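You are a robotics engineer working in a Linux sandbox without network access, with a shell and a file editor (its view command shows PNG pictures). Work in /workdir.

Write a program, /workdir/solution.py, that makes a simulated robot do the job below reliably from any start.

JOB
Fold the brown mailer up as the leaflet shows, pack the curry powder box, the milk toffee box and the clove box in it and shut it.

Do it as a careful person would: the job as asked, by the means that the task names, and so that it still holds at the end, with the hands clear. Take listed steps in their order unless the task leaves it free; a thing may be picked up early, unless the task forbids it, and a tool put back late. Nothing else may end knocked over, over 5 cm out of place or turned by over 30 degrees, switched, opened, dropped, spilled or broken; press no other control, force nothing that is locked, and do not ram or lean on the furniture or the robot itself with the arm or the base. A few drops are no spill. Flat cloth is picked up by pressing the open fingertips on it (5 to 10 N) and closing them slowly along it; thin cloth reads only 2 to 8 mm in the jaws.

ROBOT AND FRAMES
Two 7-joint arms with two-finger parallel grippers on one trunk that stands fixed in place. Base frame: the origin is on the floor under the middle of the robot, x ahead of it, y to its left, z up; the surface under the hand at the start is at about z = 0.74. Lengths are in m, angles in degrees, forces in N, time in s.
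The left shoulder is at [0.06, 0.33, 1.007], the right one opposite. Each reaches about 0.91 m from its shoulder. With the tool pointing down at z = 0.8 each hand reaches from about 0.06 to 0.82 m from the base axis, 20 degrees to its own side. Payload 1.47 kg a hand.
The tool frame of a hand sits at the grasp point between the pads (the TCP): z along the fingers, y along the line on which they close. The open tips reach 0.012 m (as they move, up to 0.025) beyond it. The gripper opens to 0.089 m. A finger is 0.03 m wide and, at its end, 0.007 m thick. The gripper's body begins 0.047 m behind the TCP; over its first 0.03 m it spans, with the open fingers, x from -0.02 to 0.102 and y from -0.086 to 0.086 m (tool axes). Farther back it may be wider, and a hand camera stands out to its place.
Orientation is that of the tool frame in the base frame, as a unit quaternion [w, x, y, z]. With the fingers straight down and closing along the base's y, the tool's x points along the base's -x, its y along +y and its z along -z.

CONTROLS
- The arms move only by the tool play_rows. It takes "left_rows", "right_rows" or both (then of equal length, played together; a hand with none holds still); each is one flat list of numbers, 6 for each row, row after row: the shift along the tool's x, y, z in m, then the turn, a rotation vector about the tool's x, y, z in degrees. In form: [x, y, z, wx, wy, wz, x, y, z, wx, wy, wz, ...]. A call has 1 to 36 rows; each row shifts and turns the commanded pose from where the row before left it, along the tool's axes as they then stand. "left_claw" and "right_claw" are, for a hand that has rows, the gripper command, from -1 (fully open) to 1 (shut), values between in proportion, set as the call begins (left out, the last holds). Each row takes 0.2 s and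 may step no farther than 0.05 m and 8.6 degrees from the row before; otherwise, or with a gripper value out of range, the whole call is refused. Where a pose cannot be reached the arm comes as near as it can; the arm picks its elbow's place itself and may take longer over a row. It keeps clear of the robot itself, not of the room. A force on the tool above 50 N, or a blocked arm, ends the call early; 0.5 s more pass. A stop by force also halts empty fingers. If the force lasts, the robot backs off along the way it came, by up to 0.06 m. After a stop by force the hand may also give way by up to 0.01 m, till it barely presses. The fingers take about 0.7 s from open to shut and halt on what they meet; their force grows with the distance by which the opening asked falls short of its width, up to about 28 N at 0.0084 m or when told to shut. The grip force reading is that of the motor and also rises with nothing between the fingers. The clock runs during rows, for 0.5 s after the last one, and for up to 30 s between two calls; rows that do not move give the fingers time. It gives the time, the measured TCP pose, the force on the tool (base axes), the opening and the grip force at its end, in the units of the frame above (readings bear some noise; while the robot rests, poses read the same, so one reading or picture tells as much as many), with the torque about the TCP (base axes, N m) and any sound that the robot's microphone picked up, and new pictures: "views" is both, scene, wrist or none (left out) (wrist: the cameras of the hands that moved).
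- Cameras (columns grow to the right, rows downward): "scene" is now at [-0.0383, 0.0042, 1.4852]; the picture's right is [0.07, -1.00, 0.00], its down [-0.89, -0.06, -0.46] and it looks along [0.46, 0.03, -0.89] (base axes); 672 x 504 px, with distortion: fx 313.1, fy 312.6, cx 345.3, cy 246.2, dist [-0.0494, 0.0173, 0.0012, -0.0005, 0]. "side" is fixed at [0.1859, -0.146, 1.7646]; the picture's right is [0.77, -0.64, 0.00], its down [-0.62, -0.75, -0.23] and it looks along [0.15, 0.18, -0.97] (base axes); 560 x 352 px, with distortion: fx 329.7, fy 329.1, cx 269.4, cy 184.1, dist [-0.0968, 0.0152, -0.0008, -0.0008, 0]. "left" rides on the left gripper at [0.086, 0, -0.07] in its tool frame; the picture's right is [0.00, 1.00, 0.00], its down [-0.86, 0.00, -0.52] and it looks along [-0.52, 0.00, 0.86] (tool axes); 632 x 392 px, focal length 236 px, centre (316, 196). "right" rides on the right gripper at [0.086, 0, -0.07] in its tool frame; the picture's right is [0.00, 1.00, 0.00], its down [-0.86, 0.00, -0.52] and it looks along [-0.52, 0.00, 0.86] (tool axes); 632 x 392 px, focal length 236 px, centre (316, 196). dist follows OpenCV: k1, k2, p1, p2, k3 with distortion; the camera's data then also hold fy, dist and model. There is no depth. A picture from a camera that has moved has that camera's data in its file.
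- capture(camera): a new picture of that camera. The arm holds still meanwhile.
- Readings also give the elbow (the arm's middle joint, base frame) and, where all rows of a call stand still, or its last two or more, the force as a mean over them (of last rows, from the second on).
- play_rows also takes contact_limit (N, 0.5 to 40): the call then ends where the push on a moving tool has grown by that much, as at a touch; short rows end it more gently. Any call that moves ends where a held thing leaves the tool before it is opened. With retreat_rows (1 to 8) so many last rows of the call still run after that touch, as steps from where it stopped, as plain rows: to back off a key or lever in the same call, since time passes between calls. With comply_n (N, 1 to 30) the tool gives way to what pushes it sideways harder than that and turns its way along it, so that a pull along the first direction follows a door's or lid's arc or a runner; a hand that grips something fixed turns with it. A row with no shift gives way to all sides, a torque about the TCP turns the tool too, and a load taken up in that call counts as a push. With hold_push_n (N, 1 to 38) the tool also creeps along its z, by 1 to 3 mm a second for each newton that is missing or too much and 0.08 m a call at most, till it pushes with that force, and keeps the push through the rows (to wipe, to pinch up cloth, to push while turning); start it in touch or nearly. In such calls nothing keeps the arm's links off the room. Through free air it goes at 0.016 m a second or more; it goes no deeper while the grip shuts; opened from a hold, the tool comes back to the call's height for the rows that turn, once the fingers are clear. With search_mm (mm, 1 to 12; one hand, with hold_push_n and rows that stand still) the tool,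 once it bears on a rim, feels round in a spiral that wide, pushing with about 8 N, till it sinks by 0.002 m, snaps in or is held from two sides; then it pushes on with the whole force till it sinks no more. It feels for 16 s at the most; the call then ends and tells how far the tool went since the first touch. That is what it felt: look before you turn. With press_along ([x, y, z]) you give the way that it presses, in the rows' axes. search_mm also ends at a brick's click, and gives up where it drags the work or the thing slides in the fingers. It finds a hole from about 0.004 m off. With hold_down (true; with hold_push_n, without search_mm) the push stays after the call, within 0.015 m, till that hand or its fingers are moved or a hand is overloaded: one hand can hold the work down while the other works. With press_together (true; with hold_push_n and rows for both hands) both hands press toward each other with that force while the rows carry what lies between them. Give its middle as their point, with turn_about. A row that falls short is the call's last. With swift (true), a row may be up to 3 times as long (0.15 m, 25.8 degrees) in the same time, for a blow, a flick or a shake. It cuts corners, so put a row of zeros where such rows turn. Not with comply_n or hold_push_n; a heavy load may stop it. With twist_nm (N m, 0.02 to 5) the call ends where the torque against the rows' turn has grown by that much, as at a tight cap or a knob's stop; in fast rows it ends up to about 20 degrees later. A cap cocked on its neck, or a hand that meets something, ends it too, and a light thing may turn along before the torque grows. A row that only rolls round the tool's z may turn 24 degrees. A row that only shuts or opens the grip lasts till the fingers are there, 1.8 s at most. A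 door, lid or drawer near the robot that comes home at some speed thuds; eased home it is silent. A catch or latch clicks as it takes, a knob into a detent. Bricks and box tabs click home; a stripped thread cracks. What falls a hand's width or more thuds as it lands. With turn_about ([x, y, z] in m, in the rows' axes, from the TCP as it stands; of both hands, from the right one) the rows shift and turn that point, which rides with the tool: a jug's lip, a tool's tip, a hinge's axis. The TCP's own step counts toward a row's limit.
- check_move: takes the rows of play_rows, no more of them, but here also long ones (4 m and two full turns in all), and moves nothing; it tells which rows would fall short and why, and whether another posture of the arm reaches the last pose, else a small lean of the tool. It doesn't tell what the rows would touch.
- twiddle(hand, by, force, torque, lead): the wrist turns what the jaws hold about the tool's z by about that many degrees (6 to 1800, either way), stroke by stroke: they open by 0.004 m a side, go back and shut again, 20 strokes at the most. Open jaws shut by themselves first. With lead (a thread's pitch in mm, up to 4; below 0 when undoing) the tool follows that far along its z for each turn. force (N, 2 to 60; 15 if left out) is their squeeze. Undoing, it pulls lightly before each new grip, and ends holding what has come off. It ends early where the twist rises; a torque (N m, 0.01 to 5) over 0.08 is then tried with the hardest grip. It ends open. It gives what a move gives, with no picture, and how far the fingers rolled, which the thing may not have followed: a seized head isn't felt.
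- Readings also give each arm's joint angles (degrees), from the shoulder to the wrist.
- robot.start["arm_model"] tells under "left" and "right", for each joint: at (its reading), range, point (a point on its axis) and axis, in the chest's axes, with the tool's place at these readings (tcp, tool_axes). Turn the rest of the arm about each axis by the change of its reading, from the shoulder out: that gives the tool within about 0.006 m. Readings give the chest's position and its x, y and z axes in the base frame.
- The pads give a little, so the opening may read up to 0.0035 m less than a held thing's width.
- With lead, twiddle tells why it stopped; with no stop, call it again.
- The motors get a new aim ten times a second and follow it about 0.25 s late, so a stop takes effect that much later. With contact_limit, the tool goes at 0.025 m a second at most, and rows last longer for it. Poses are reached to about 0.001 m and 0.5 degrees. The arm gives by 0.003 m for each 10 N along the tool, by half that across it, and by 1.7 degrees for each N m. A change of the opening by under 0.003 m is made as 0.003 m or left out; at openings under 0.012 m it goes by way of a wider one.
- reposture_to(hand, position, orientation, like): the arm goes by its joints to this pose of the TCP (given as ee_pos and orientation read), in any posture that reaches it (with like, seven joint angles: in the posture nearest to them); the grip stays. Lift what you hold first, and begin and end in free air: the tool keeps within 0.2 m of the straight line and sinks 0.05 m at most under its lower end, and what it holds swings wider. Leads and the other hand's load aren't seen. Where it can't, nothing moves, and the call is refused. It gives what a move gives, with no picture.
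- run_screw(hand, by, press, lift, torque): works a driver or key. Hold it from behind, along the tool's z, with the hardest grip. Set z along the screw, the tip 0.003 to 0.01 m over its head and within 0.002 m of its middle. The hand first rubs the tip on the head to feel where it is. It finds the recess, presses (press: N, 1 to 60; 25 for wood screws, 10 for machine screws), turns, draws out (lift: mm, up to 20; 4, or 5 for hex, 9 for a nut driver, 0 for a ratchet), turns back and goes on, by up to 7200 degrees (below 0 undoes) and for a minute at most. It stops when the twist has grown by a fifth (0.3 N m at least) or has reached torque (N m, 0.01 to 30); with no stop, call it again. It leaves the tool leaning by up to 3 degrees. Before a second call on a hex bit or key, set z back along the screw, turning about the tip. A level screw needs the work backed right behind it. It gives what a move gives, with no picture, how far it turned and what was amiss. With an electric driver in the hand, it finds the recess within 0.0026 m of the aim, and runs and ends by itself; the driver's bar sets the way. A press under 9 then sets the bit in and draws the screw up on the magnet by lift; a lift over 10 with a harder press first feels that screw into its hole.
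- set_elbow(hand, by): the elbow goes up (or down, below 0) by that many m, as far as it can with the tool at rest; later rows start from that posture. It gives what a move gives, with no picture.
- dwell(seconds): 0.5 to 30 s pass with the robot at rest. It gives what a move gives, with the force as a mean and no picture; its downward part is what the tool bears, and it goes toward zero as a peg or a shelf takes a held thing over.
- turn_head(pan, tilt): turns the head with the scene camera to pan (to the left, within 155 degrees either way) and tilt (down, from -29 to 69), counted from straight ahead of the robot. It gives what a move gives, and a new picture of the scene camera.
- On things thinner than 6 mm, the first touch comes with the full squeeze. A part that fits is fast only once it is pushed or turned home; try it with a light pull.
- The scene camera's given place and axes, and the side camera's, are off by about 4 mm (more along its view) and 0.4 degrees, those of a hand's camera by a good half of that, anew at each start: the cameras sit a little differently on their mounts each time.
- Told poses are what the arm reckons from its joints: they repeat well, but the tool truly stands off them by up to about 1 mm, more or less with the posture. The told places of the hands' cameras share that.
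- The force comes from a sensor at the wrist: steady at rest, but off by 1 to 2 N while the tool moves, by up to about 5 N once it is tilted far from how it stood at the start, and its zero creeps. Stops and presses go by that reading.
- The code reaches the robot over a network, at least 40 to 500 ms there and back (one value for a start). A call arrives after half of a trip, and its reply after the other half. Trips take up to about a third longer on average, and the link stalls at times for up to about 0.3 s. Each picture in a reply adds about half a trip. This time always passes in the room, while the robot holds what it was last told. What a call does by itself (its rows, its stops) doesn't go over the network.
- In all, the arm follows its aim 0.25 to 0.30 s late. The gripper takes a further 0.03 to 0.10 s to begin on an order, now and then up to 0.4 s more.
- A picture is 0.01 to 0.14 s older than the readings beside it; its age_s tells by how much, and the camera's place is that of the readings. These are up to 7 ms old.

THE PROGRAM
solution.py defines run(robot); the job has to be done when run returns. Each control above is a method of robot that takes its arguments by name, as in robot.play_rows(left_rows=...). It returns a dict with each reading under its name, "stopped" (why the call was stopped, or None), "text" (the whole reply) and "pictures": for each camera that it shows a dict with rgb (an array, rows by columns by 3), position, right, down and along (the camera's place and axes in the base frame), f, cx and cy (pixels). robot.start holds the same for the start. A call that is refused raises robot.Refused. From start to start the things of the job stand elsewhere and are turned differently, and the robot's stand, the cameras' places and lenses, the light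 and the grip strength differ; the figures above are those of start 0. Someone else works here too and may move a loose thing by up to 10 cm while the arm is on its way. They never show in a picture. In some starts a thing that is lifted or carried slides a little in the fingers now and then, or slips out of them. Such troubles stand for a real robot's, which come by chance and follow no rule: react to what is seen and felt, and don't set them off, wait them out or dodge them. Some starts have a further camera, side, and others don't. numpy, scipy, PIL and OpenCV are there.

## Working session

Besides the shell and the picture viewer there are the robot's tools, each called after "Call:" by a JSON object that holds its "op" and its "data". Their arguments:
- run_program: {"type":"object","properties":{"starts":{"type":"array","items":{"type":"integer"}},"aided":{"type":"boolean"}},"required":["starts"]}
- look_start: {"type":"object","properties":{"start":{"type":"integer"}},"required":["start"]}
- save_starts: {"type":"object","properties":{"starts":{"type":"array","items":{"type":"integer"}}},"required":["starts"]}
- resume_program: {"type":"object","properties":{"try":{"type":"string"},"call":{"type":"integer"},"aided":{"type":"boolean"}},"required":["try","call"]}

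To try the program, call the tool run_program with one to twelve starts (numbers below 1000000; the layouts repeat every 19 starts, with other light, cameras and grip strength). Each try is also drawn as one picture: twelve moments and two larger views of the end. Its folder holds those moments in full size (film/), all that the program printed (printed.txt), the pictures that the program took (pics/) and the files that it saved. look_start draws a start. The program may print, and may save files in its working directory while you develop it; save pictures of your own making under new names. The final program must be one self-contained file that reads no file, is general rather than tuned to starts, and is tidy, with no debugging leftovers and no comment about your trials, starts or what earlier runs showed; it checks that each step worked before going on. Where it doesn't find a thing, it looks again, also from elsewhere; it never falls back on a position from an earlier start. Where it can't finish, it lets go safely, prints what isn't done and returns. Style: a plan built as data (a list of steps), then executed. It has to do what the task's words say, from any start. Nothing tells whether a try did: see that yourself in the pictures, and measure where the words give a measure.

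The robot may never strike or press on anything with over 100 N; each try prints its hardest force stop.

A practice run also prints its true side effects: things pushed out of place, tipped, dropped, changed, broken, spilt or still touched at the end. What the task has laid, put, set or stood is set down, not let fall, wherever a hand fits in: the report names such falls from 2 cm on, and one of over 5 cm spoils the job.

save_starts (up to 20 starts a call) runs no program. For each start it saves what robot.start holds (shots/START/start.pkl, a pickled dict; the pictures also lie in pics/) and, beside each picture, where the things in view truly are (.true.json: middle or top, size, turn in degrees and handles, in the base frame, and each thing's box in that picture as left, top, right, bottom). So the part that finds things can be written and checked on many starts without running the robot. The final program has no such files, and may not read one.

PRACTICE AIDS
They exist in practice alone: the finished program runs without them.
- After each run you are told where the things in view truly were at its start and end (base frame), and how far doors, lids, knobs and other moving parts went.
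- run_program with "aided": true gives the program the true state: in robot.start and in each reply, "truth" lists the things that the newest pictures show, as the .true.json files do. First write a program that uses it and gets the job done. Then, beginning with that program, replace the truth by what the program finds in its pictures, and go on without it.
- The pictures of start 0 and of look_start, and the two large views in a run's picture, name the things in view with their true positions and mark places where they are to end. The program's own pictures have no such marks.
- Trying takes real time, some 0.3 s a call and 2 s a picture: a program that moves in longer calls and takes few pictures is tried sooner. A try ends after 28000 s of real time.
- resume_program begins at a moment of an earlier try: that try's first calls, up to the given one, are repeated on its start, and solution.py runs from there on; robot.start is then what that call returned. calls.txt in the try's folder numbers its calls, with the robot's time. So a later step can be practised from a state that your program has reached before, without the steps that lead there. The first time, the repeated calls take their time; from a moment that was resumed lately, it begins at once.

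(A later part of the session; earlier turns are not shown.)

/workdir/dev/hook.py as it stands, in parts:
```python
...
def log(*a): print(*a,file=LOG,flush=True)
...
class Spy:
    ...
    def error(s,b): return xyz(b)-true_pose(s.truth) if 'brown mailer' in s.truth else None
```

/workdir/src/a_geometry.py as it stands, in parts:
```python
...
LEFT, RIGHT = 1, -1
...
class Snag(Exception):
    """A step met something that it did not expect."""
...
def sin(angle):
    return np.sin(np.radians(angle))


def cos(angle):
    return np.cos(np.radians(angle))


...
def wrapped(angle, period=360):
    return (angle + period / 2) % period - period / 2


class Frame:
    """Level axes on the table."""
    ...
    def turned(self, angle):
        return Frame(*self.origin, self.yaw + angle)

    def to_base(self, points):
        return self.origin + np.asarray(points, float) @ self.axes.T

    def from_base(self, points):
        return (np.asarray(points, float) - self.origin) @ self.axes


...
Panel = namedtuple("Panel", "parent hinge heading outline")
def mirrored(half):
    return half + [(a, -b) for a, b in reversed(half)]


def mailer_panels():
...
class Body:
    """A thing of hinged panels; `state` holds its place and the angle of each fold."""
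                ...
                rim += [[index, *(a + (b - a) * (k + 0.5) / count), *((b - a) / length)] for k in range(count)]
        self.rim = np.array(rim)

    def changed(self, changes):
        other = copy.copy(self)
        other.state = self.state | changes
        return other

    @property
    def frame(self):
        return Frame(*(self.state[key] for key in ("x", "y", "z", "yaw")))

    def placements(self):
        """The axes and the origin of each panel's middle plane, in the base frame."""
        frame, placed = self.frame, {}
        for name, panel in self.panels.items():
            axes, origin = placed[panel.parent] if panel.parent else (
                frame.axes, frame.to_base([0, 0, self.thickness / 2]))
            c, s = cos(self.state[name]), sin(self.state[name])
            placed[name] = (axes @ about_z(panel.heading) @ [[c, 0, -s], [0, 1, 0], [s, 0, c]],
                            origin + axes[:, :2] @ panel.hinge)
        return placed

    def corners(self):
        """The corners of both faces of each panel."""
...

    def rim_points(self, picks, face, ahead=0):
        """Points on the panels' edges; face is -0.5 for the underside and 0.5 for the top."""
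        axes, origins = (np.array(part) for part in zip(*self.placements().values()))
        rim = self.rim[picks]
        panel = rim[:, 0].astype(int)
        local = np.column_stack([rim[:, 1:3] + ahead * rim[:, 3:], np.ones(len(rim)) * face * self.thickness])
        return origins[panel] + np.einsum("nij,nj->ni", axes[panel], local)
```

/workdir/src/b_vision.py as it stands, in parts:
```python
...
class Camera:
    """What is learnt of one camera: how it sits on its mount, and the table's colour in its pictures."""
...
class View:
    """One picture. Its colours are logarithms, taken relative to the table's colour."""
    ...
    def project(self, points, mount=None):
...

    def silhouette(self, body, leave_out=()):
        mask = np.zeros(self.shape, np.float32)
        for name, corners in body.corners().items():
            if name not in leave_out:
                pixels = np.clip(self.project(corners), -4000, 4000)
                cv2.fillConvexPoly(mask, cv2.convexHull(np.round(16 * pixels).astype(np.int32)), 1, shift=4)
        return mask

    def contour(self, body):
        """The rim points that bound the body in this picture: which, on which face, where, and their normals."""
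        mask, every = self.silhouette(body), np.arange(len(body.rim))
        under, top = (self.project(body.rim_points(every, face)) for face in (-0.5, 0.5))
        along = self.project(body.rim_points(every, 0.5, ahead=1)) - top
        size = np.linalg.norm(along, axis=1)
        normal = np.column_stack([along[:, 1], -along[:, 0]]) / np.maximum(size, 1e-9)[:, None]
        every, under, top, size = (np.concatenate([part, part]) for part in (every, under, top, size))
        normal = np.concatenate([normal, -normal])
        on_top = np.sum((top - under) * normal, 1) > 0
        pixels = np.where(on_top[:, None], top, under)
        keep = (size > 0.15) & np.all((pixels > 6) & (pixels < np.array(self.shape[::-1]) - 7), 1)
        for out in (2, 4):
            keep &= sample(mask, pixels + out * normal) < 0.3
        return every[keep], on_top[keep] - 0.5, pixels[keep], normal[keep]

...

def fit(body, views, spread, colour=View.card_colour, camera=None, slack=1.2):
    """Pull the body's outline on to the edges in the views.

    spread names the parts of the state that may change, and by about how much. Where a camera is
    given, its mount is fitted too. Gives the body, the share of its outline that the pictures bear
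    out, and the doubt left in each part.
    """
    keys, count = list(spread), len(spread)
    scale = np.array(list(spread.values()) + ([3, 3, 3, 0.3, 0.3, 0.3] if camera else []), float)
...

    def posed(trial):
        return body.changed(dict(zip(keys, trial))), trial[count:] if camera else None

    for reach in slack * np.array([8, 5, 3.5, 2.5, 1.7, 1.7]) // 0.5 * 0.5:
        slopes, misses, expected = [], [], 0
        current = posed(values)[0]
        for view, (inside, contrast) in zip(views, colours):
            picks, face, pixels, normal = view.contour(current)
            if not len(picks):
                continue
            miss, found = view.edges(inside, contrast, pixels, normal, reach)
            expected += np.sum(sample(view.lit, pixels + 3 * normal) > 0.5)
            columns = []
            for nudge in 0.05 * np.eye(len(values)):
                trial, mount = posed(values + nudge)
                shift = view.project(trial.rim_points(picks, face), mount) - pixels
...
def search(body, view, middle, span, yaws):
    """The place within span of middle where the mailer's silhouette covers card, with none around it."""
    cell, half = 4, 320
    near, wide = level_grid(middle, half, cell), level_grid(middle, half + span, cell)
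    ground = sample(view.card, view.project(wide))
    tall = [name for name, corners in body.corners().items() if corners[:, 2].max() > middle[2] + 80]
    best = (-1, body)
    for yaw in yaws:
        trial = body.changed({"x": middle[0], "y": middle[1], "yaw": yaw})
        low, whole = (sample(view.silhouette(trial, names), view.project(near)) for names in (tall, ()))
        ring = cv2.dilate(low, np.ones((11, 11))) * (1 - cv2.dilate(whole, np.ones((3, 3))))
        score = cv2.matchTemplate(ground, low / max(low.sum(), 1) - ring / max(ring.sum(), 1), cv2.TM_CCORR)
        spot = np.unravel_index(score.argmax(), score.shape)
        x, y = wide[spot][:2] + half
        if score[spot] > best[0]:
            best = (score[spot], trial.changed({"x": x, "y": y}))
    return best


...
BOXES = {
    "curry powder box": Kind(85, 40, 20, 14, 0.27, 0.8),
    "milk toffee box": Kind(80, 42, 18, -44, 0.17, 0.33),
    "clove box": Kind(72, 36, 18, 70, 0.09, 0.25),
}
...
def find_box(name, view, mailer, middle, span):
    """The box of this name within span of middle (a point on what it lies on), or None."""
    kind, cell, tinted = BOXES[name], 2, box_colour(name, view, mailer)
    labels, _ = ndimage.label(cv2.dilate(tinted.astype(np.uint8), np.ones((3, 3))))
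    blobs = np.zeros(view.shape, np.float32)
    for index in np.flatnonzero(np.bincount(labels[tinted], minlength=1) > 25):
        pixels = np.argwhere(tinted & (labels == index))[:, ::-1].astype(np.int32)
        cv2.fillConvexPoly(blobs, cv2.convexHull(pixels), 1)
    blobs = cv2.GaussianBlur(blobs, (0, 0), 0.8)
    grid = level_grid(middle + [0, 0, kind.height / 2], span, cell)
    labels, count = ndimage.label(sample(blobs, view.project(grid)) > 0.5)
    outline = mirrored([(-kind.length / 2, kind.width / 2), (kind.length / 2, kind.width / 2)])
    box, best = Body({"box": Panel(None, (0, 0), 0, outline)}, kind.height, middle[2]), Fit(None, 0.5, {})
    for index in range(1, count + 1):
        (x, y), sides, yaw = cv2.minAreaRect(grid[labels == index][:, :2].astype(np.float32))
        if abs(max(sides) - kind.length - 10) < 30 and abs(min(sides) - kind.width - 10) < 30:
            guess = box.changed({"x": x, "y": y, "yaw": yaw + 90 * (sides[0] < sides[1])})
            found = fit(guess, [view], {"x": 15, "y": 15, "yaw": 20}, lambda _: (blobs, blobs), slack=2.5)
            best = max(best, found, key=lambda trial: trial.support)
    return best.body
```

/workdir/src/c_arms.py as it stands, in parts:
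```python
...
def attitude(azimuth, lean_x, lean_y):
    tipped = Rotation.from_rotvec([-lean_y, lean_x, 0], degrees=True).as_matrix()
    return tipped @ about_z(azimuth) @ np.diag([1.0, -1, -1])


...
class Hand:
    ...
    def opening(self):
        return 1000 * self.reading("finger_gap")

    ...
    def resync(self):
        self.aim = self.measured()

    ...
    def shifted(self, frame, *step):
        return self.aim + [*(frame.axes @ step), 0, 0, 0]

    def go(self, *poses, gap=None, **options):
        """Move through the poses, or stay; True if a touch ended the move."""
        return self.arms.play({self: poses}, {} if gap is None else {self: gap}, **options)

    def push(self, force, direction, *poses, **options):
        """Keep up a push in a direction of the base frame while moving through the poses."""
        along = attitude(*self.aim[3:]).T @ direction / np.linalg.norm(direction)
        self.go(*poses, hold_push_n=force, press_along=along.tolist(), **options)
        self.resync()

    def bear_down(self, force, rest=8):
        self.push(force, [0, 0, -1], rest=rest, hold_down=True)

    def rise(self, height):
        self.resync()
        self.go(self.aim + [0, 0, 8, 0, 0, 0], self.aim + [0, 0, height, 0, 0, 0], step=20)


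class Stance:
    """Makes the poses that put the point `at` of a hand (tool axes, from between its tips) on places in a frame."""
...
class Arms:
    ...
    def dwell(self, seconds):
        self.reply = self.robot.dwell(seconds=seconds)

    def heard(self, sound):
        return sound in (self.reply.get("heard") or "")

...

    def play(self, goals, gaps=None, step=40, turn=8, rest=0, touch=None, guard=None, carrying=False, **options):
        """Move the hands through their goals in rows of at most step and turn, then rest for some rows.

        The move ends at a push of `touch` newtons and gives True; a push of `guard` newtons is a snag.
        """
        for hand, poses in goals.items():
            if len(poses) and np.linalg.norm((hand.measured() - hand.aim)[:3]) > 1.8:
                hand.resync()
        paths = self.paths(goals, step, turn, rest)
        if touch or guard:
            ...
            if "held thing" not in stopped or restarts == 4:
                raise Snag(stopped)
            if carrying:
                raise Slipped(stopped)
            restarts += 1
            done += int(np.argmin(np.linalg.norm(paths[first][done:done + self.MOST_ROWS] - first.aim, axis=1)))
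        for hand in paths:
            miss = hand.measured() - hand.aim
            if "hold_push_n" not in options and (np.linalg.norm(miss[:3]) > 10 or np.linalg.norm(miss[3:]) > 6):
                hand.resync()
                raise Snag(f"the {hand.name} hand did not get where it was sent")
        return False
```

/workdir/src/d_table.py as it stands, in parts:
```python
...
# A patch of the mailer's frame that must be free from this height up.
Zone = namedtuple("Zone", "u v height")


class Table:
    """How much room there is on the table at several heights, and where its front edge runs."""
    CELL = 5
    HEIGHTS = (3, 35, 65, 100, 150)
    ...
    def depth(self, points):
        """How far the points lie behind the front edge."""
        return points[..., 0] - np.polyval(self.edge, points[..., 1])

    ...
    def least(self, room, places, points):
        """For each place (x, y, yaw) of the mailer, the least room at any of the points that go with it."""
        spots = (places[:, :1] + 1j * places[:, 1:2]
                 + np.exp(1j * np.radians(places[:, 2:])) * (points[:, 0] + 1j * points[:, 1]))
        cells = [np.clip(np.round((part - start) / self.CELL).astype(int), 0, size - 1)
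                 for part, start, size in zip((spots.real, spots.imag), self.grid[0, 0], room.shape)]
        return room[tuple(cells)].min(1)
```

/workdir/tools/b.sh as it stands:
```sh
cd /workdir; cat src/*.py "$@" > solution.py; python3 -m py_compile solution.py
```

```bash
cd /workdir; cat >> src/d_table.py <<'E'
    def crowding(self, places, zones, box_room):
        """For each place of the mailer, a cost for zones that come near fixed things or the boxes."""
        cost = np.zeros(len(places))
        for zone in zones:
            points = np.array([(u, v) for u in np.linspace(*zone.u, int(np.ptp(zone.u) / 14) + 2)
                               for v in np.linspace(*zone.v, int(np.ptp(zone.v) / 14) + 2)])
            points = points[np.isin(points[:, 0], zone.u) | np.isin(points[:, 1], zone.v)]
            room = self.least(self.room[zone.height], places, points)
            cost += np.maximum(22 - room, 0) ** 2 / 4 + 10 * np.maximum(8 - room, 0) ** 2
            if zone.height == self.HEIGHTS[0]:
                room = self.least(box_room, places, points)
                cost += np.maximum(22 - room, 0) ** 2 / 8 + np.maximum(8 - room, 0) ** 2
        return cost

    def best_place(self, now, needs, footprint, boxes):
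        """The place (x, y, yaw) to which the mailer should be drawn for a piece of work, or None if it may stay."""
        box_room = self.box_room(boxes)
        steps = np.mgrid[-160:161:8, -160:161:8, -24:25:4].reshape(3, -1).T
        places = np.vstack([now, steps + [now[0], now[1], 0]])
        cost = np.sum((np.maximum(abs(places - HANDY_PLACE) - HANDY_SPAN, 0) / [5, 5, 1]) ** 2, 1)
        cost += np.sum(((places - HANDY_PLACE) / [40, 60, 4]) ** 2, 1)
        cost += np.maximum(needs.depth - self.depth(places), 0) ** 2
        cost += self.crowding(places, footprint + needs.zones, box_room)
        cost[0] -= STAYING_WORTH
        best = np.argsort(cost)[:1500]
        on_way = [self.crowding(now + share * (places[best] - now), footprint, box_room) for share in (0.2, 0.4, 0.6, 0.8)]
        cost = cost[best] + np.maximum(np.max(on_way, 0) - self.crowding(places[:1], footprint, box_room), 0) / 2
        choice = best[cost.argmin()]
        return places[choice] if choice else None


E
python3 - <<'E'
s=open('/workdir/src/d_table.py').read()
s=s.replace('''Zone = namedtuple("Zone", "u v height")
''','''Zone = namedtuple("Zone", "u v height")
# What a piece of work needs: how far the floor's middle lies behind the table's edge, and free zones.
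Needs = namedtuple("Needs", "depth zones")
# Where both arms work well on the mailer (x, y, yaw), and the cost that is borne rather than move it.
HANDY_PLACE, HANDY_SPAN, STAYING_WORTH = np.array([390, 170, 0]), np.array([45, 60, 10]), 15
''').replace("return room[tuple(cells)].min(1)\n\n\n","return room[tuple(cells)].min(1)\n\n")
open('/workdir/src/d_table.py','w').write(s)
s=open('/workdir/src/b_vision.py').read()
s=s.replace('''    def contour(self, body):
        """The rim points that bound the body in this picture: which, on which face, where, and their normals."""
        mask, every = self.silhouette(body), np.arange(len(body.rim))
''','''    def contour(self, body, leave_out=()):
        """The rim points that bound the body in this picture: which, on which face, where, and their normals."""
        wanted = [index for index, name in enumerate(body.panels) if name not in leave_out]
        mask, every = self.silhouette(body), np.flatnonzero(np.isin(body.rim[:, 0], wanted))
''').replace("camera=None, slack=1.2):","camera=None, slack=1.2, leave_out=()):").replace("view.contour(current)","view.contour(current, leave_out)")
s=s.replace('''    tall = [name for name, corners in body.corners().items() if corners[:, 2].max() > middle[2] + 80]
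    best = (-1, body)''','''    tall, best = body.above(80), (-1, body)''')
s=s.replace('''            best = max(best, found, key=lambda trial: trial.support)
''','''            if view.shows(found.body):
                best = max(best, found, key=lambda trial: trial.support)
''').replace('''    def silhouette(self''','''    def shows(self, body):
        pixels = self.project(np.concatenate(list(body.corners().values())))
        return np.all((pixels > 0) & (pixels < self.shape[::-1]))

    def silhouette(self''')
open('/workdir/src/b_vision.py','w').write(s)
s=open('/workdir/src/a_geometry.py').read()
s=s.replace('''    def rim_points(''','''    def above(self, height):
        """The panels that reach higher than this."""
        return [name for name, corners in self.corners().items() if corners[:, 2].max() > self.state["z"] + height]

    def rim_points(''').replace('''    @property
    def frame(self):''','''    @property
    def place(self):
        return np.array([self.state[key] for key in ("x", "y", "yaw")])

    def moved(self, place):
        return self.changed(dict(zip(("x", "y", "yaw"), place)))

    @property
    def frame(self):''')
open('/workdir/src/a_geometry.py','w').write(s)
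s=open('/workdir/src/c_arms.py').read()
s=s.replace("carrying=False, **options):","carrying=False,\n             exact=True, **options):").replace('if "hold_push_n" not in options and (np','if exact and (np').replace("press_along=along.tolist(), **options)","press_along=along.tolist(), exact=False, **options)")
open('/workdir/src/c_arms.py','w').write(s)
E
cat > src/e_job.py <<'E'
# ---------------------------------------------------------------- what is known of the job, and looking

WORK_AREA = np.array([400.0, 100, 740])
CARD = 2.9


class Job:
    def __init__(self, robot):
        self.robot, self.arms = robot, Arms(robot)
        self.hands = self.arms.hands
        self.left, self.right = self.hands[LEFT], self.hands[RIGHT]
        self.head, self.mailer = Camera(), Body(mailer_panels(), CARD, WORK_AREA[2])
        self.table, self.boxes, self.packed = None, {}, []

    @property
    def frame(self):
        return self.mailer.frame

    def note(self, folds):
        self.mailer = self.mailer.changed(folds)

    def view(self, hand):
        return View(self.robot.capture(camera=hand.name)["pictures"][hand.name], hand.camera, self.frame.origin)

    def head_views(self):
        """Pictures from the head: as it stands, then turned to and fro."""
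        yield View(self.robot.capture(camera="scene")["pictures"]["scene"], self.head, WORK_AREA)
        for pan, tilt in ((10, 60), (35, 58), (-20, 58), (10, 45)):
            yield View(self.robot.turn_head(pan=pan, tilt=tilt)["pictures"]["scene"], self.head, WORK_AREA)

    def perch_pose(self, hand, height=200):
        """Where a hand waits and looks from: beside the tray, clear of the lid and of the other hand."""
        return Stance(hand, self.frame, -180 * hand.side - self.frame.yaw)(-20, 150 * hand.side, height)

    def perch(self, hand, *by_way_of):
        """Take a hand that is clear of the work to its perch, turning it only once it is up there."""
        goal, last = self.perch_pose(hand), by_way_of[-1] if by_way_of else hand.aim
        over = np.array([*goal[:2], max(goal[2], last[2]), last[3], 0, 0])
        hand.go(*by_way_of, over, goal, gap=0, exact=False)

    def stand_aside(self):
        level = Frame(*self.frame.origin, 0)
        self.arms.play({hand: [Stance(hand, level, -180 * side)(0, 270 * side, 320)] for side, hand in self.hands.items()},
                       exact=False)

    def search(self, middle, span, yaws):
        """Find the mailer roughly, from the head."""
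        for view in self.head_views():
            score, found = search(self.mailer, view, middle, span, yaws)
            if score > 0.6:
                self.mailer = found
                return
        raise Snag("the mailer is not to be seen")

    def fitted(self, view, mailer=None):
        mailer = mailer or self.mailer
        tall = mailer.above(75)
        spread = {"x": 10, "y": 10, "yaw": 4} | {name: 4 for name in mailer.above(10) if name not in tall}
        return fit(mailer, [view], spread, leave_out=tall)

    def locate(self, hand):
        """Find the mailer exactly from where a hand is now. Gives the view, and how far off the mailer was."""
        view, before = self.view(hand), self.mailer.place
        found = self.fitted(view)
        if found.support < 0.7:
            rough = search(self.mailer, view, self.frame.origin, 130, self.frame.yaw + np.arange(-40, 41, 4))[1]
            found = max(found, self.fitted(view, rough), key=lambda trial: trial.support)
        if found.support < 0.5 or max(found.doubt["x"], found.doubt["y"]) > 1.5:
            raise Snag("the mailer does not look as it should")
        self.mailer = self.mailer.moved(found.body.place)
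        return view, np.linalg.norm((self.mailer.place - before) * [1, 1, 2])

    def look(self, hand):
        """Find the mailer from the hand's perch, and once more if it lay elsewhere than thought."""
        for _ in range(3):
            self.perch(hand)
            view, off = self.locate(hand)
            if off < 25:
                break
        return view

    def confirm(self, hand):
        """Find the mailer once a hand is committed to it; a jump means that the hand stands wrong."""
        view, off = self.locate(hand)
        if off > 15:
            raise Snag("the mailer has moved")
        return view

    def update_boxes(self, view):
        for name in BOXES.keys() - self.packed:
            middle = self.boxes[name].frame.origin if name in self.boxes else self.frame.origin
            box = find_box(name, view, self.mailer, middle, 150 if name in self.boxes else 550)
            if box:
                self.boxes[name] = box


def survey(job):
    """Find the blank, feel the table's height, true up the hands' cameras on the blank and map the table."""
    job.search(WORK_AREA, 320, range(-180, 180, 5))
    job.stand_aside()
    job.look(job.left)
    probe = Stance(job.left, job.frame, -180 - job.frame.yaw)
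    job.left.go(probe(20, 40, 200), probe(20, 40, 45))
    if not job.left.go(probe(20, 40, -30), step=3, touch=2):
        raise Snag("no table was felt under the blank")
    job.note({"z": job.frame.origin[2] + job.left.tip(job.frame)[2] - CARD + 0.2})
    job.left.rise(200)
    level, views = Frame(*job.frame.to_base([60, 0, 0]), 0), []
    for side, hand in job.hands.items():
        shots, across = [], 40 if side == LEFT else -110
        for azimuth, ahead, height in ((180, -60, 300), (90, 0, 250), (0, 30, 220)):
            hand.go(Stance(hand, level, -azimuth * side)(ahead, across, height), gap=88.9, rest=1, exact=False)
            shots.append(job.view(hand))
        hand.go(Stance(hand, level, -180 * side)(-60, 270 * side, 320), gap=0, exact=False)
        found = fit(job.mailer, shots, {"x": 20, "y": 20, "yaw": 5}, camera=hand.camera)
        if found.support < 0.8:
            hand.camera.mount = np.zeros(6)
            raise Snag("the views of the blank do not agree")
        job.mailer, views = found.body, views + shots
    for view in views:
        job.update_boxes(view)
    job.table = Table(views, job.mailer, job.boxes.values())


E
cat > src/f_fold.py <<'E'
# ---------------------------------------------------------------- folding the tray

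NEAR_EDGE = (-15, 0, 0)
CAMERA_EDGE = (15, 0, 0)
FINGER = np.array([(x, y * half, z) for x in (-15, 15) for y in (-1, 1) for half, z in ((6.5, 0), (12, -10))])


class Lever:
    """A hand at work on one wall: x points out from the floor's middle and y along the crease."""

    def __init__(self, hand, frame, heading, turn, gap):
        self.hand, self.frame, self.turn, self.gap = hand, frame.turned(heading), turn, gap
        self.flip = np.array([cos(turn), cos(turn), 1])
        self.inward = -self.frame.axes[:, 0]

    def __call__(self, x, y, z, lean=(0, 0), spin=0, at=NEAR_EDGE):
        return Stance(self.hand, self.frame, self.turn + spin, lean, self.flip * at, self.gap)(x, y, z)

    def tip(self, at=NEAR_EDGE):
        return self.hand.tip(self.frame, self.flip * at)

    def force(self):
        return self.hand.force(self.frame)


def outer_face(hinge, along, angle):
    """The point (x, z) on the outside of a wall that stands at this angle."""
    return np.array([hinge + along * cos(angle) + 1.5 * sin(angle), 1.5 + along * sin(angle) - 1.5 * cos(angle)])


def pin(hand, stance, u, v, force):
    """Set shut fingers on the card and leave them pressing."""
    hand.go(stance(u, v, 40), step=25)
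    hand.go(stance(u, v, 13), step=10)
    if not hand.go(stance(u, v, -4), step=3, touch=3):
        raise Snag("there is no card under the holding hand")
    hand.bear_down(force, rest=6)


def pry(lever, edge, y, force, lift, strides):
    """Walk two fingers in turn up the cut edge of flat card, pressing on it, until both are under it."""
    hand, half = lever.hand, lever.gap / 2 + 3.5

    def corner(finger):
        return -15, finger * half, 0

    def on(finger, x, z, roll, spin):
        return lever(x, y - finger * half, z, (0, roll * finger), -spin * finger, corner(finger))

    hand.go(on(1, edge + 8, 32, 0, 4), gap=lever.gap, rest=1, step=25)
    hand.go(on(1, edge + 8, 6, 0, 4), step=5, guard=4)
    if not hand.go(on(1, edge + 8, -4, 0, 4), step=3, touch=2):
        raise Snag("there is no table in front of the card's edge")
    low = lever.tip(corner(1))[2] + 0.6
    hand.go(on(1, edge + 7, low, 0, 4))
    if not hand.go(on(1, edge - 8, low, 0, 4), step=2, touch=2):
        raise Snag("the card's edge was not felt")
    hand.push(force, lever.inward, rest=4)
    roll, finger = np.degrees(np.arcsin(lift / (lever.gap + 10))), 1
    for _ in range(strides):
        x = lever.tip(corner(finger))[0]
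        hand.push(force, lever.inward, on(finger, x, low + lift, roll, 4), on(finger, x, low + lift, roll, 0),
                  on(-finger, x, low + 0.3, -roll, 4), step=1, turn=1.5)
        finger = -finger
    x = lever.tip(corner(finger))[0]
    hand.push(force, lever.inward, on(finger, x, low + 1, 0, 4), on(finger, x, low + 1, 0, 0), step=1.5, turn=2)
    return lever.tip()[0]


def push_onto_table(job):
    """Push the flat blank on by its front edge if there is no table for the fingers in front of it."""
    hand = job.right
    for _ in range(3):
        job.look(hand)
        short = 10 - job.table.depth(job.frame.to_base([[-127, -72, 0], [-127, -12, 0]])).min()
        if short <= 0:
            return
        lever, travel = Lever(hand, job.frame, 180, 0, 70), min((short + 8) / cos(job.frame.yaw), 70)
        hand.go(lever(-15, 0, 200), lever(-15, 0, 20), gap=lever.gap)
        hand.go(lever(-15, 0, -4), step=3, touch=2)
        low = lever.tip()[2] - CARD + 0.9
        hand.go(lever(-15, 0, 20), lever(127, 0, 20), lever(127, 0, 8), step=20)
        hand.go(lever(127, 0, low), lever(117 - travel, 0, low), step=4, guard=10)
        hand.go(lever(125 - travel, 0, low), lever(125 - travel, 0, 100), step=20)
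        job.mailer = job.mailer.moved([*job.frame.to_base([travel, 0, 0])[:2], job.frame.yaw])
    raise Snag("the blank still hangs over the table's edge")


def raise_front_wall(job):
    holder, hand, y = job.left, job.right, 42
    push_onto_table(job)
    stance = Stance(holder, job.frame, -90, (40, 10))
    job.perch(holder)
    holder.go(stance(32, 10, 200, lean=(0, 0)), stance(32, 10, 100))
    pin(holder, stance, 32, 10, 30)
    job.confirm(hand)
    lever = Lever(hand, job.frame, 180, 0, 40)
    hand.go(lever(125, y, 150), gap=lever.gap)
    pry(lever, 117, y, 6, lift=6, strides=3)
    for before, angle in ((15, 30), (30, 45), (45, 58)):
        x, z = lever.tip()[::2] + outer_face(0, 60.5, angle) - outer_face(0, 60.5, before)
        hand.push(5, lever.inward, lever(x, y, z), step=1.5)

    def against(angle):
        x, z = outer_face(52, 52, angle)
        return lever(x, y, z)

    hand.go(lever(outer_face(52, 60.5, 70)[0], y, 46), *map(against, range(90, 151, 10)), step=5, rest=2)
    job.arms.dwell(6)
    hand.go(*map(against, range(140, 89, -10)), lever(85, y, 50), lever(90, y, 100), step=8)
    job.note({"front wall": 84})
    job.perch(hand, lever(90, y, 200))
    holder.rise(100)
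    job.perch(holder, stance(32, 10, 200, lean=(0, 0)))


def draw(job, hand, grip, goal):
    """Slide the mailer, held in the pose that grip gives for its frame, to the place goal."""
    places = np.linspace(job.mailer.place, goal, 6)[1:]
    hand.go(*(grip(job.mailer.moved(place).frame) for place in places), step=10, turn=3, rest=2)
    job.mailer = job.mailer.moved(goal)


def footprint(job):
    """The zones that the mailer itself takes up on the table."""
    zones = []
    for corners in job.mailer.corners().values():
        low, high = job.frame.from_base(corners).min(0), job.frame.from_base(corners).max(0)
        if low[2] < 20 and min(high[:2] - low[:2]) > 20:
            zones.append(Zone((low[0], high[0]), (low[1], high[1]), Table.HEIGHTS[0]))
    return zones


def better_place(job, needs):
    job.update_boxes(job.look(job.right))
    return job.table.best_place(job.mailer.place, needs, footprint(job), job.boxes.values())


def draw_by_front_wall(job, needs):
    """Make room for a piece of work by drawing the mailer along by its front wall."""
    hand, goal = job.right, better_place(job, needs)
    if goal is None:
        return

    def grip(frame, z=28):
        return Stance(hand, frame, 90, (0, -10))(-59, -40, z)

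    hand.go(grip(job.frame, 200), grip(job.frame, 80), gap=34)
    hand.go(grip(job.frame), step=5, guard=4)
    grasp(hand, 1, 6)
    draw(job, hand, grip, goal)
    hand.go(gap=34, rest=3)
    hand.rise(170)
    job.perch(hand)


def grasp(hand, least, most, *poses):
    hand.go(*poses, gap=0, rest=5)
    if not least - 1 < hand.opening() < most:
        raise Snag(f"the {hand.name} fingers shut to {hand.opening():.0f} mm, not on what they should")


def raise_back_wall(job):
    """Lift the back wall by the far end of the lid, then crease it from behind."""
    holder, hand, y, length = job.right, job.left, -35, 224.3
    job.look(holder)
    stance = Stance(holder, job.frame, -90, (0, -30), CAMERA_EDGE)
    holder.go(stance(-25, -145, 200, lean=(0, 0)), stance(-25, -145, 130))
    pin(holder, stance, -25, -145, 30)
    job.perch(hand)
    job.confirm(hand)
    lever = Lever(hand, job.frame, 0, -180, 40)
    hand.go(lever(260, y, 200), lever(289, y, 80), gap=lever.gap)
    start = np.degrees(np.arcsin(34 / length))
    hinge = pry(lever, 281, y, 3, lift=11, strides=4) - length * cos(start) + 1.5

    def under_edge(angle):
        return lever(hinge + np.interp(angle, [start, 30], [length, length - 1.5]) * cos(angle), y,
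                     length * sin(angle) - np.interp(angle, [start, 90], [33, 12]))

    def behind(angle, along, spin=180):
        x, z = outer_face(hinge, along, angle)
        return lever(x + 15, y, z, spin=spin, at=(0, 0, 0))

    for angles in [[angle] for angle in (12, 16, 20, 24, 28, 33, 39, 46)] + [[55, 65, 75, 85]]:
        hand.go(*map(under_edge, angles), step=6, rest=3)
        if lever.force()[0] > 2.2:
            hinge += min(2, 0.6 * (lever.force()[0] - 1.6))
    hand.go(*(behind(angle, 205, 0) for angle in (95, 105, 115)), step=12)
    hand.go(behind(120, 205), gap=0)
    hand.go(behind(122, 150), behind(120, 100), behind(120, 52), step=10)
    hand.go(behind(130, 52), behind(138, 52), step=4, rest=2)
    hand.push(11, lever.frame.axes @ [-sin(140), 0, cos(140)], rest=36)
    clear = Stance(hand, job.frame, 0)
    hand.go(*(behind(angle, 52) for angle in (140, 125, 115)), clear(75, y, 50, lean=(5, 0)),
            clear(130, y, 55, lean=(5, 0)), step=10)
    job.note({"back wall": 80})
    job.perch(hand, clear(130, y, 265))
    holder.rise(120)
    job.perch(holder)


def fold_ear(job, side, end):
    """Push an ear of the back wall (end 1) or the front wall (end -1) well past square, so that it stays in."""
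    hand, angles = job.hands[side], [30, 40, 60, 90, 110, 130]

    def against(angle, away=0):
        if end < 0:
            azimuth, lean = (-135, (0, 8)) if side == LEFT else (-45, (-10, -10))
        else:
            azimuth = side * np.interp(angle, angles, [5, 15, 20, 30, 30, 30])
            lean = (np.interp(angle, angles, [-26, -24, -22, -20, -22, -16]),
                    side * np.interp(angle, angles, [38, 35, 35, 35, 38, 42]))
        corners = FINGER @ attitude(azimuth, *lean).T
        along = np.array([-end * sin(angle), side * cos(angle), 0])
        normal = np.array([end * cos(angle), side * sin(angle), 0])
        corner = corners[np.argmin(corners @ normal)]
        out = np.interp(angle, [60, 80], [45, 41]) if end > 0 else 39
        place = ([end * 57.5, side * 92.4, 7 - corners[:, 2].min()]
                 + along * (out - 0.7 * corner @ along) + normal * (1.5 + away - corner @ normal))
        return Stance(hand, job.frame, azimuth, lean)(*place)

    ready = against(-12, 6)
    outside = [ready + [*(job.frame.axes @ [0, side * out, up]), 0, 0, 0] for out, up in ((70, 130), (30, 25))]
    hand.go(np.array([*job.perch_pose(hand)[:3], ready[3], 0, 0]), outside[0], gap=0)
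    hand.go(outside[1], step=25)
    hand.go(ready, step=8)
    hand.go(*map(against, (0, 15, 30, 45, 60, 75, 90, 105, 120, 130, 138)), step=6, rest=2)
    job.arms.dwell(5)
    hand.go(*map(against, (125, 110, 95, 80)), against(68, 4), step=8)
    hand.go(hand.shifted(job.frame, -25 * (end > 0), 60 * side, 80), step=20)
    job.note({f"{hand.name} {'back' if end > 0 else 'front'} ear": 80})


def fold_ears(job, side):
    holder, hand = job.hands[-side], job.hands[side]
    job.look(holder)
    azimuth, lean, u, v = (-180, (-5, 4), -30, 40) if holder.side == LEFT else (-90, (-5, -12), -4, -55)
    stance = Stance(holder, job.frame, azimuth, lean, CAMERA_EDGE)
    job.perch(hand)
    holder.go(stance(-40, 130 * holder.side, 200), stance(u, v, 90))
    pin(holder, stance, u, v, 25)
    job.confirm(hand)
    for end in (1, -1):
        fold_ear(job, side, end)
    job.perch(hand)
    holder.rise(80)
    job.perch(holder)


def hold_front_wall(job):
    """The right hand holds the front wall upright and the floor down."""
    hand = job.right
    stance = Stance(hand, job.frame, -90, (0, -6), CAMERA_EDGE)
    hand.go(stance(-60, -55, max(hand.tip(job.frame)[2], 100)), stance(-60, -55, 80), gap=34)
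    hand.go(stance(-60, -55, 40), stance(-56.5, -55, 8), step=10)
    grasp(hand, 1, 6, stance(-56.5, -55, 6))
    hand.bear_down(22, rest=12)


def grip_side_wall(job, side, u, z, lean):
    """The hand of this side takes hold of its finished wall. Gives the grip's pose for any frame."""
    hand = job.hands[side]

    def grip(frame, height=z):
        return Stance(hand, frame, -180 * side, (lean, 0))(u, side * 92.3, height)

    hand.go(grip(job.frame, 130) + [*job.frame.axes @ [-20, 0, 0], 0, 0, 0], grip(job.frame, 80), gap=30)
    hand.go(grip(job.frame), step=10, guard=8)
    grasp(hand, 7, 13)
    return grip


def let_go_of_wall(job, hand):
    hand.go(gap=30, rest=4)
    hand.rise(100)


def lining_face(angle, along, wall):
    """The point (v, z) on the outside of the lining, when it has turned this far down from upright."""
    return np.array([95.8 - 7 * sin(wall) - along * sin(angle) + 1.5 * cos(angle),
                     62.4 + 7 * cos(wall) + along * cos(angle) + 1.5 * sin(angle)])


def astride(job, side):
    """Makes poses of a hand over its side wall, from the place (v, z) of its inner finger and the opening."""
    stance = Stance(job.hands[side], job.frame, -180 * side, (-8, 0))
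    return lambda v, z, gap=0: stance(-2, side * (v + gap / 2), z, gap=gap)


def lift_side_wall(job, side):
    """Raise a side wall and turn its lining over the ears until it lies level."""
    hand, over = job.hands[side], astride(job, side)
    lever = Lever(hand, job.frame, 90 * side, -180 * side, 52)
    hand.go(lever(170, 0, 200), lever(232, 0, 130), gap=lever.gap)
    hinge = pry(lever, 224.5, 0, 3.5, lift=9, strides=3) - 124.5
    for angles in ((12, 14, 16, 18), (24, 30), (40, 50, 60, 68)):
        hand.go(*(lever(hinge + 126 * cos(angle), 0, 127 * sin(angle), at=(-15, 0, -21),
                        lean=(np.interp(angle, [10, 18, 40, 68], [0, 35, 35, 0]), 0)) for angle in angles),
                step=6, turn=5, rest=2)
    x, _, z = lever.tip()
    hand.go(*(Stance(hand, job.frame, -side * (90 + spin), (-8 * spin / 90, 0))(
        -2, side * (x + 15 * cos(spin) + 12 * sin(spin)), z) for spin in range(0, 91, 15)), gap=0, step=8)
    hand.go(over(135, 95), over(116, 92), step=6)
    hand.go(*(over(*lining_face(angle, 21, max(angle - 12, angle / 2)) + [6.5, 1]) for angle in (15, 35, 55, 75, 90)),
            step=4, rest=2)


def lock_side_wall(job, side):
    """Straddle the wall, bring its lining down inside, squeeze it in and press its tabs into the floor."""
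    hand, over = job.hands[side], astride(job, side)
    hand.go(over(70, 72), over(60, 76), step=4, rest=2)
    for gap in (14, 25, 36, 47, 56):
        hand.go(over(60 - 0.08 * gap, 76, gap), gap=gap, step=8)
    hand.go(over(53, 66, 56), over(50, 57, 56), step=4, rest=2)
    for angle, along in ((115, 43), (130, 45), (143, 49), (153, 52), (160, 52)):
        v, z = lining_face(angle, along, 88) + [0, 1]
        hand.go(over(v, z, 99.5 - v), gap=99.5 - v, step=4, rest=2)
    for gap in (23, 17, 11, 0, 0, 0):
        z += np.clip(0.4 * (hand.force(job.frame)[2] + 1), 0, 3)
        hand.go(over(98 - max(gap, 10), z, max(gap, 10)), gap=gap, step=2, rest=3)
        if hand.opening() < 10.2:
            break
    for _ in range(3):
        if job.arms.heard("click"):
            break
        hand.go(hand.shifted(job.frame, 0, 0, -2), step=1, rest=2)
    hand.go(gap=24, rest=4)
    hand.resync()
    hand.go(over(80.3, 85, 24), step=10)
    hand.go(over(91, 80), gap=0, rest=3)
    hand.go(over(91, 58), step=3, touch=3)
    hand.push(24, [0, 0, -1], rest=12)
    hand.rise(70)
    job.note({f"{hand.name} {part}": 90 for part in ("wall", "ridge", "lining", "back ear", "front ear")}
             | {"front wall": 89, "back wall": 89})


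def fold_left_wall(job):
    """The first side wall closes only while the front wall and the back wall are held upright."""
    holder, hand = job.right, job.left
    job.look(holder)
    job.perch(hand)
    holder.go(Stance(holder, job.frame, -90)(-40, -130, 200))
    hold_front_wall(job)
    job.confirm(hand)
    lift_side_wall(job, LEFT)
    let_go_of_wall(job, holder)
    behind = Stance(holder, job.frame, -90, (0, -22))
    holder.go(behind(-60, -70, 260), behind(130, -55, 260), behind(130, -55, 200), gap=0)
    holder.go(behind(47, -55, 200), step=10, rest=2)
    hand.go(astride(job, LEFT)(74, 64), step=2, rest=2)
    holder.go(behind(110, -55, 200), behind(110, -55, 260), step=15)
    holder.go(behind(-60, -70, 260), behind(-60, -70, 130))
    hold_front_wall(job)
    lock_side_wall(job, LEFT)
    job.perch(hand)
    let_go_of_wall(job, holder)
    job.perch(holder)


def fold_right_wall(job, needs):
    holder, hand = job.left, job.right
    goal = better_place(job, needs)
    job.look(holder)
    grip = grip_side_wall(job, LEFT, -4, 11, -10)
    if goal is not None:
        draw(job, holder, grip, goal)
    holder.bear_down(20, rest=12)
    job.perch(hand)
    job.confirm(hand)
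    lift_side_wall(job, RIGHT)
    hand.go(astride(job, RIGHT)(74, 64), step=2, rest=2)
    lock_side_wall(job, RIGHT)
    job.perch(hand)
    let_go_of_wall(job, holder)
    job.perch(holder)


E
cat > src/g_shut.py <<'E'
# ---------------------------------------------------------------- packing and shutting

def pack(job, name, v):
    """Set a box into the tray lengthwise from front to back, at v."""
    hand, kind = job.right, BOXES[name]
    job.update_boxes(job.look(hand))
    job.perch(job.left)
    box = job.boxes[name]
    azimuth = wrapped(box.frame.yaw - 100, 180) + 100
    for _ in range(4):
        pick = Stance(hand, Frame(*box.frame.origin, azimuth), 0, (12, 0), gap=kind.width)
        aside = Stance(hand, job.frame, azimuth - job.frame.yaw)(-10, -260, 200)
        hand.go(aside, pick(0, 0, 200), pick(0, 0, 60), gap=kind.width + 20)
        seen = find_box(name, job.view(hand), job.mailer, box.frame.origin, 150)
        if seen is None:
            raise Snag(f"the {name} is not under the hand")
        off, box = np.linalg.norm(seen.place[:2] - box.place[:2]), seen
        azimuth += wrapped(box.frame.yaw - azimuth, 180)
        if off < 15:
            break
    pick = Stance(hand, Frame(*box.frame.origin, azimuth), 0, (12, 0), gap=kind.width)
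    hand.go(pick(0, 0, 35), step=15)
    hand.go(pick(0, 0, 9), step=5, guard=4)
    grasp(hand, kind.width - 4, kind.width + 3)
    put = Stance(hand, job.frame, 180, (-12, 0), gap=kind.width)
    inner = np.clip(v, -36, 36)
    hand.go(pick(0, 0, 90), put(-10, -260, 90, azimuth=azimuth - job.frame.yaw), put(-10, -260, 90),
            put(3, inner, 90), step=25, carrying=True)
    hand.go(put(3, inner, 20), step=10, carrying=True)
    hand.go(put(3, inner, 7), step=2, touch=2, carrying=True)
    hand.go(gap=kind.width + 5, rest=3)
    hand.resync()
    hand.go(put(3, inner, 50), step=15)
    if v != inner:
        behind = np.sign(v) * (kind.width / 2 + 13)
        hand.go(put(3, inner - 1.2 * behind, 45), gap=0, rest=2)
        hand.go(put(3, inner - 1.2 * behind, 13), step=5, guard=4)
        hand.go(put(3, v - behind, 13), step=4)
        hand.go(put(3, v - 1.2 * behind, 13), put(3, 0, 50), step=15)
    job.packed.append(name)
    del job.boxes[name]
    job.perch(hand, put(-10, 0, 150))


def fold_wing(job, side):
    """Fold a wing of the lid in, while the other hand steadies the lid by its flap."""
    holder, hand = job.hands[-side], job.hands[side]
    job.look(holder)
    job.perch(hand)
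    clamp = Stance(holder, job.frame, -90)
    holder.go(clamp(-20, 150 * holder.side, 260), clamp(52, 35 * holder.side, 260), gap=50)
    holder.go(clamp(52, 35 * holder.side, 195), step=10)
    grasp(holder, 1, 6, clamp(56, 35 * holder.side, 195))
    holder.bear_down(5, rest=6)
    job.confirm(hand)
    stance = Stance(hand, job.frame, -180 * side, (0, 55 * side))
    corners = FINGER @ attitude(-180 * side, 0, 55 * side).T

    def against(angle, away=0):
        along, normal = np.array([-sin(angle), side * cos(angle), 0]), np.array([cos(angle), side * sin(angle), 0])
        corner = np.array([np.interp(angle, [60, 120], [-15, 15]), -4 * side, 0])
        out = np.interp(angle, [0, 60, 90, 105], [30, 36, 40, 38])
        return stance(*[56, 84.4 * side, 128] + along * (out - corner @ along)
                      + normal * (1.5 + away - (corners @ normal).min()))

    hand.go(stance(0, 200 * side, 190, lean=(0, 30 * side)), stance(85, 180 * side, 160))
    hand.go(against(0, 12), step=10)
    hand.go(*map(against, (0, 15, 30, 45, 60, 75, 90, 105, 120, 135, 146)), step=6, rest=2)
    job.arms.dwell(5)
    hand.go(*map(against, (135, 120, 105, 90)), against(75, 8), step=8)
    job.note({f"{hand.name} wing": 85})
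    job.perch(hand, hand.shifted(job.frame, -10, 60 * side, 40))
    holder.go(gap=40, rest=3)
    holder.rise(65)
    job.perch(holder)


def lid_point(lid, along, out):
    """The point (u, z) that lies out from the lid's middle plane, when it has turned this far from upright."""
    return np.array([57 - along * sin(lid) + out * cos(lid), 62.4 + along * cos(lid) + out * sin(lid)])


def flap_point(lid, flap, along, out):
    return lid_point(lid, 109.6, 0) + lid_point(lid + flap, along, out) - lid_point(0, 0, 0)


def fold_flap(job):
    """Kink the flap at its crease, then press it well past square."""
    holder, hand = job.right, job.left
    job.look(holder)
    job.perch(hand)
    grip_side_wall(job, RIGHT, -30, 24, -14)
    holder.bear_down(15, rest=10)
    job.confirm(hand)

    def clamp(angle, along):
        u, z = flap_point(0, angle, along, 0)
        return Stance(hand, job.frame, -90, (-angle, 0))(u, 45, z)

    def press(angle, along=54, above=0):
        u, z = flap_point(2, angle, along, 1.5)
        return Stance(hand, job.frame, -180, (0, 10), (0 if along == 54 else -15, 6.5, 0))(u, 35, z + above)

    hand.go(Stance(hand, job.frame, -90)(-20, 150, 270), clamp(0, 100), gap=50)
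    hand.go(clamp(0, 22.5), step=10)
    grasp(hand, 1, 6)
    hand.go(*(clamp(angle, 22.5) for angle in (10, 20, 30, 40, 50)), turn=5, rest=3)
    job.arms.dwell(3)
    hand.go(clamp(40, 22.5), clamp(27, 22.5), turn=5)
    hand.go(gap=30, rest=3)
    hand.resync()
    hand.go(clamp(27, 90), step=15)
    hand.go(press(25, above=50), gap=0)
    hand.go(press(25, above=3), step=15)
    hand.go(*map(press, (35, 50, 60, 70, 80, 90)), press(100, 40), press(110, 40), step=5, rest=2)
    job.arms.dwell(4)
    hand.go(press(95, 40), press(80), press(65), press(60, above=50), step=8)
    job.note({"flap": 64})
    job.perch(hand)
    let_go_of_wall(job, holder)
    job.perch(holder)


def shut_lid(job):
    """The right hand turns the lid down while the left keeps the flap bent, so that it goes inside the front wall."""
    left, right = job.left, job.right
    job.look(right)
    job.look(left)
    on_lid = Stance(right, job.frame, 0, (12, -20), (-15, 6.5, 0))
    on_flap = Stance(left, job.frame, -180, (-8, 20), (-15, 6.5, 0))

    def lid(angle, along=60, away=0):
        u, z = lid_point(angle, along, away - 1.5)
        return on_lid(u, 0, z)

    def flap(lid_angle, angle, away=0):
        u, z = flap_point(lid_angle, angle, 37, 1.5 + away)
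        return on_flap(u, 0, z)

    right.go(on_lid(0, -170, 240, lean=(0, 0)), on_lid(110, -60, 240), gap=0)
    right.go(lid(2, 110, 25), lid(2, 60, 25), step=20)
    right.go(lid(2, 60, 4), step=8)
    left.go(flap(3, 62, 30), gap=0, step=25)
    left.go(flap(3, 62, 8), step=8)
    path = [(6, 70), (12, 80), (20, 90), (30, 95), (40, 100), (48, 106), (54, 112), (58, 112), (62, 112), (68, 108)]
    job.arms.play({left: [flap(*angles) for angles in path], right: [lid(angles[0]) for angles in path]}, step=5, rest=2)
    left.go(flap(68, 100), flap(68, 100, 14), step=5, rest=2)
    left.go(on_flap(-100, 150, 180, lean=(0, 14)))
    right.go(lid(72), lid(78, 62), lid(84, 70), lid(88, 80), step=4, rest=2)
    right.push(12, [0, 0, -1], rest=15)
    job.arms.dwell(5)
    right.go(right.shifted(job.frame, 0, 0, 14), step=2, rest=2)
    job.note({"lid": 90, "flap": 90, "left wing": 90, "right wing": 90})
    right.rise(120)
    job.perch(right)
    job.perch(left)


E
cat > src/h_plan.py <<'E'
# ---------------------------------------------------------------- the plan

def mirrored_zone(zone):
    return Zone(zone.u, (-zone.v[1], -zone.v[0]), zone.height)


BACK_WALL_ROOM = Needs(75, [Zone((281, 322), (-70, 0), 3), Zone((281, 365), (-100, 30), 100)])
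EAR_ZONES = [Zone((-110, 110), (92, 165), 3), Zone((-130, 140), (92, 260), 65)]
SIDE_WALL_ZONES = [Zone((-42, 42), (220, 265), 3), Zone((-78, 78), (220, 275), 35), Zone((-65, 65), (220, 345), 65)]
EAR_ROOM = Needs(90, EAR_ZONES + [mirrored_zone(zone) for zone in EAR_ZONES])
LEFT_WALL_ROOM = Needs(90, SIDE_WALL_ZONES)
RIGHT_WALL_ROOM = Needs(90, [mirrored_zone(zone) for zone in SIDE_WALL_ZONES])

Step = namedtuple("Step", "name act details")
PLAN = [
    Step("find the blank and the boxes", survey, ()),
    Step("raise the front wall", raise_front_wall, ()),
    Step("make room behind the lid", draw_by_front_wall, (BACK_WALL_ROOM,)),
    Step("raise the back wall", raise_back_wall, ()),
    Step("make room beside the ears", draw_by_front_wall, (EAR_ROOM,)),
    Step("fold the right ears in", fold_ears, (RIGHT,)),
    Step("fold the left ears in", fold_ears, (LEFT,)),
    Step("make room beside the left wall", draw_by_front_wall, (LEFT_WALL_ROOM,)),
    Step("fold and lock the left wall", fold_left_wall, ()),
    Step("fold and lock the right wall", fold_right_wall, (RIGHT_WALL_ROOM,)),
    Step("pack the curry powder box", pack, ("curry powder box", 54)),
    Step("pack the milk toffee box", pack, ("milk toffee box", -54)),
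    Step("pack the clove box", pack, ("clove box", 0)),
    Step("fold the left wing in", fold_wing, (LEFT,)),
    Step("fold the right wing in", fold_wing, (RIGHT,)),
    Step("fold the flap", fold_flap, ()),
    Step("shut the lid", shut_lid, ()),
]


def run(robot):
    job = Job(robot)
    for step in PLAN:
        step.act(job, *step.details)
E
cat > dev/drive.py <<'E'
import base64, zlib, traceback
RESUME=None; UNTIL=99
#RESUME_HERE
_locate=Job.locate; _fitted=Job.fitted; _best=Table.best_place
def fitted(self,view,mailer=None):
    f=_fitted(self,view,mailer); self.lastfit=f; return f
Job.fitted=fitted
def spied(self,hand):
    try: r=_locate(self,hand)
    finally:
        f=self.lastfit; log('   >>',self.robot.n,hand.name[0],f.body.place,'err',self.robot.error(f.body),'sup %.2f'%f.support,np.array([f.doubt[k] for k in('x','y','yaw')]),self.robot.angles())
    return r
Job.locate=spied
def best(self,now,needs,fp,boxes):
    g=_best(self,now,needs,fp,boxes); p=np.array([now if g is None else g]); br=self.box_room(boxes)
    log('   PLACE',now,'->',g,'crowding',self.crowding(p,fp,br),self.crowding(p,needs.zones,br),'depth',self.depth(p)); return g
Table.best_place=best
def snapshot(job):
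    return dict(state=job.mailer.state,table=job.table and job.table.__dict__,boxes={k:b.state for k,b in job.boxes.items()},packed=job.packed,head=job.head.__dict__,hands={s:(h.camera.__dict__,h.aim,h.gap) for s,h in job.hands.items()})
def restore(job,d):
    job.mailer.state=d['state']; job.packed=d['packed']; job.head.__dict__=d['head']
    if d['table']: job.table=Table.__new__(Table); job.table.__dict__=d['table']
    for k,st in d['boxes'].items():
        q=BOXES[k]; b=Body({"box":Panel(None,(0,0),0,mirrored([(-q.length/2,q.width/2),(q.length/2,q.width/2)]))},q.height,0); b.state=st; job.boxes[k]=b
    for s,(c,aim,gap) in d['hands'].items(): h=job.hands[s]; h.camera.__dict__=c; h.aim=aim; h.gap=gap; h.resync()
def run(robot):
    robot=Spy(robot); job=Job(robot); robot.job=job; first=0
    if RESUME:
        d=pickle.loads(zlib.decompress(base64.b64decode(RESUME))); restore(job,d); first=d['step']; robot.n=d['n']
    try:
        for i,step in list(enumerate(PLAN))[first:UNTIL]:
            open(f'state_{i:02d}.z','wb').write(zlib.compress(pickle.dumps(snapshot(job)|dict(step=i,n=robot.n))))
            log('==',i,step.name,'n',robot.n,'t %.0f'%job.arms.reply['t'])
            if 'carry_out' in globals():
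                if not carry_out(job,step): log('== GAVE UP'); break
            else: step.act(job,*step.details)
        else: job.look(job.left); job.look(job.right); log('== END',robot.angles())
    except Exception as e:
        log('== FAILED',traceback.format_exc()[-700:]); robot.capture(camera='scene'); log(robot.angles())
    pickle.dump(robot.track,open('track.pkl','wb'))
E
sh tools/b.sh dev/hook.py dev/drive.py
```

```text
(no output)
```

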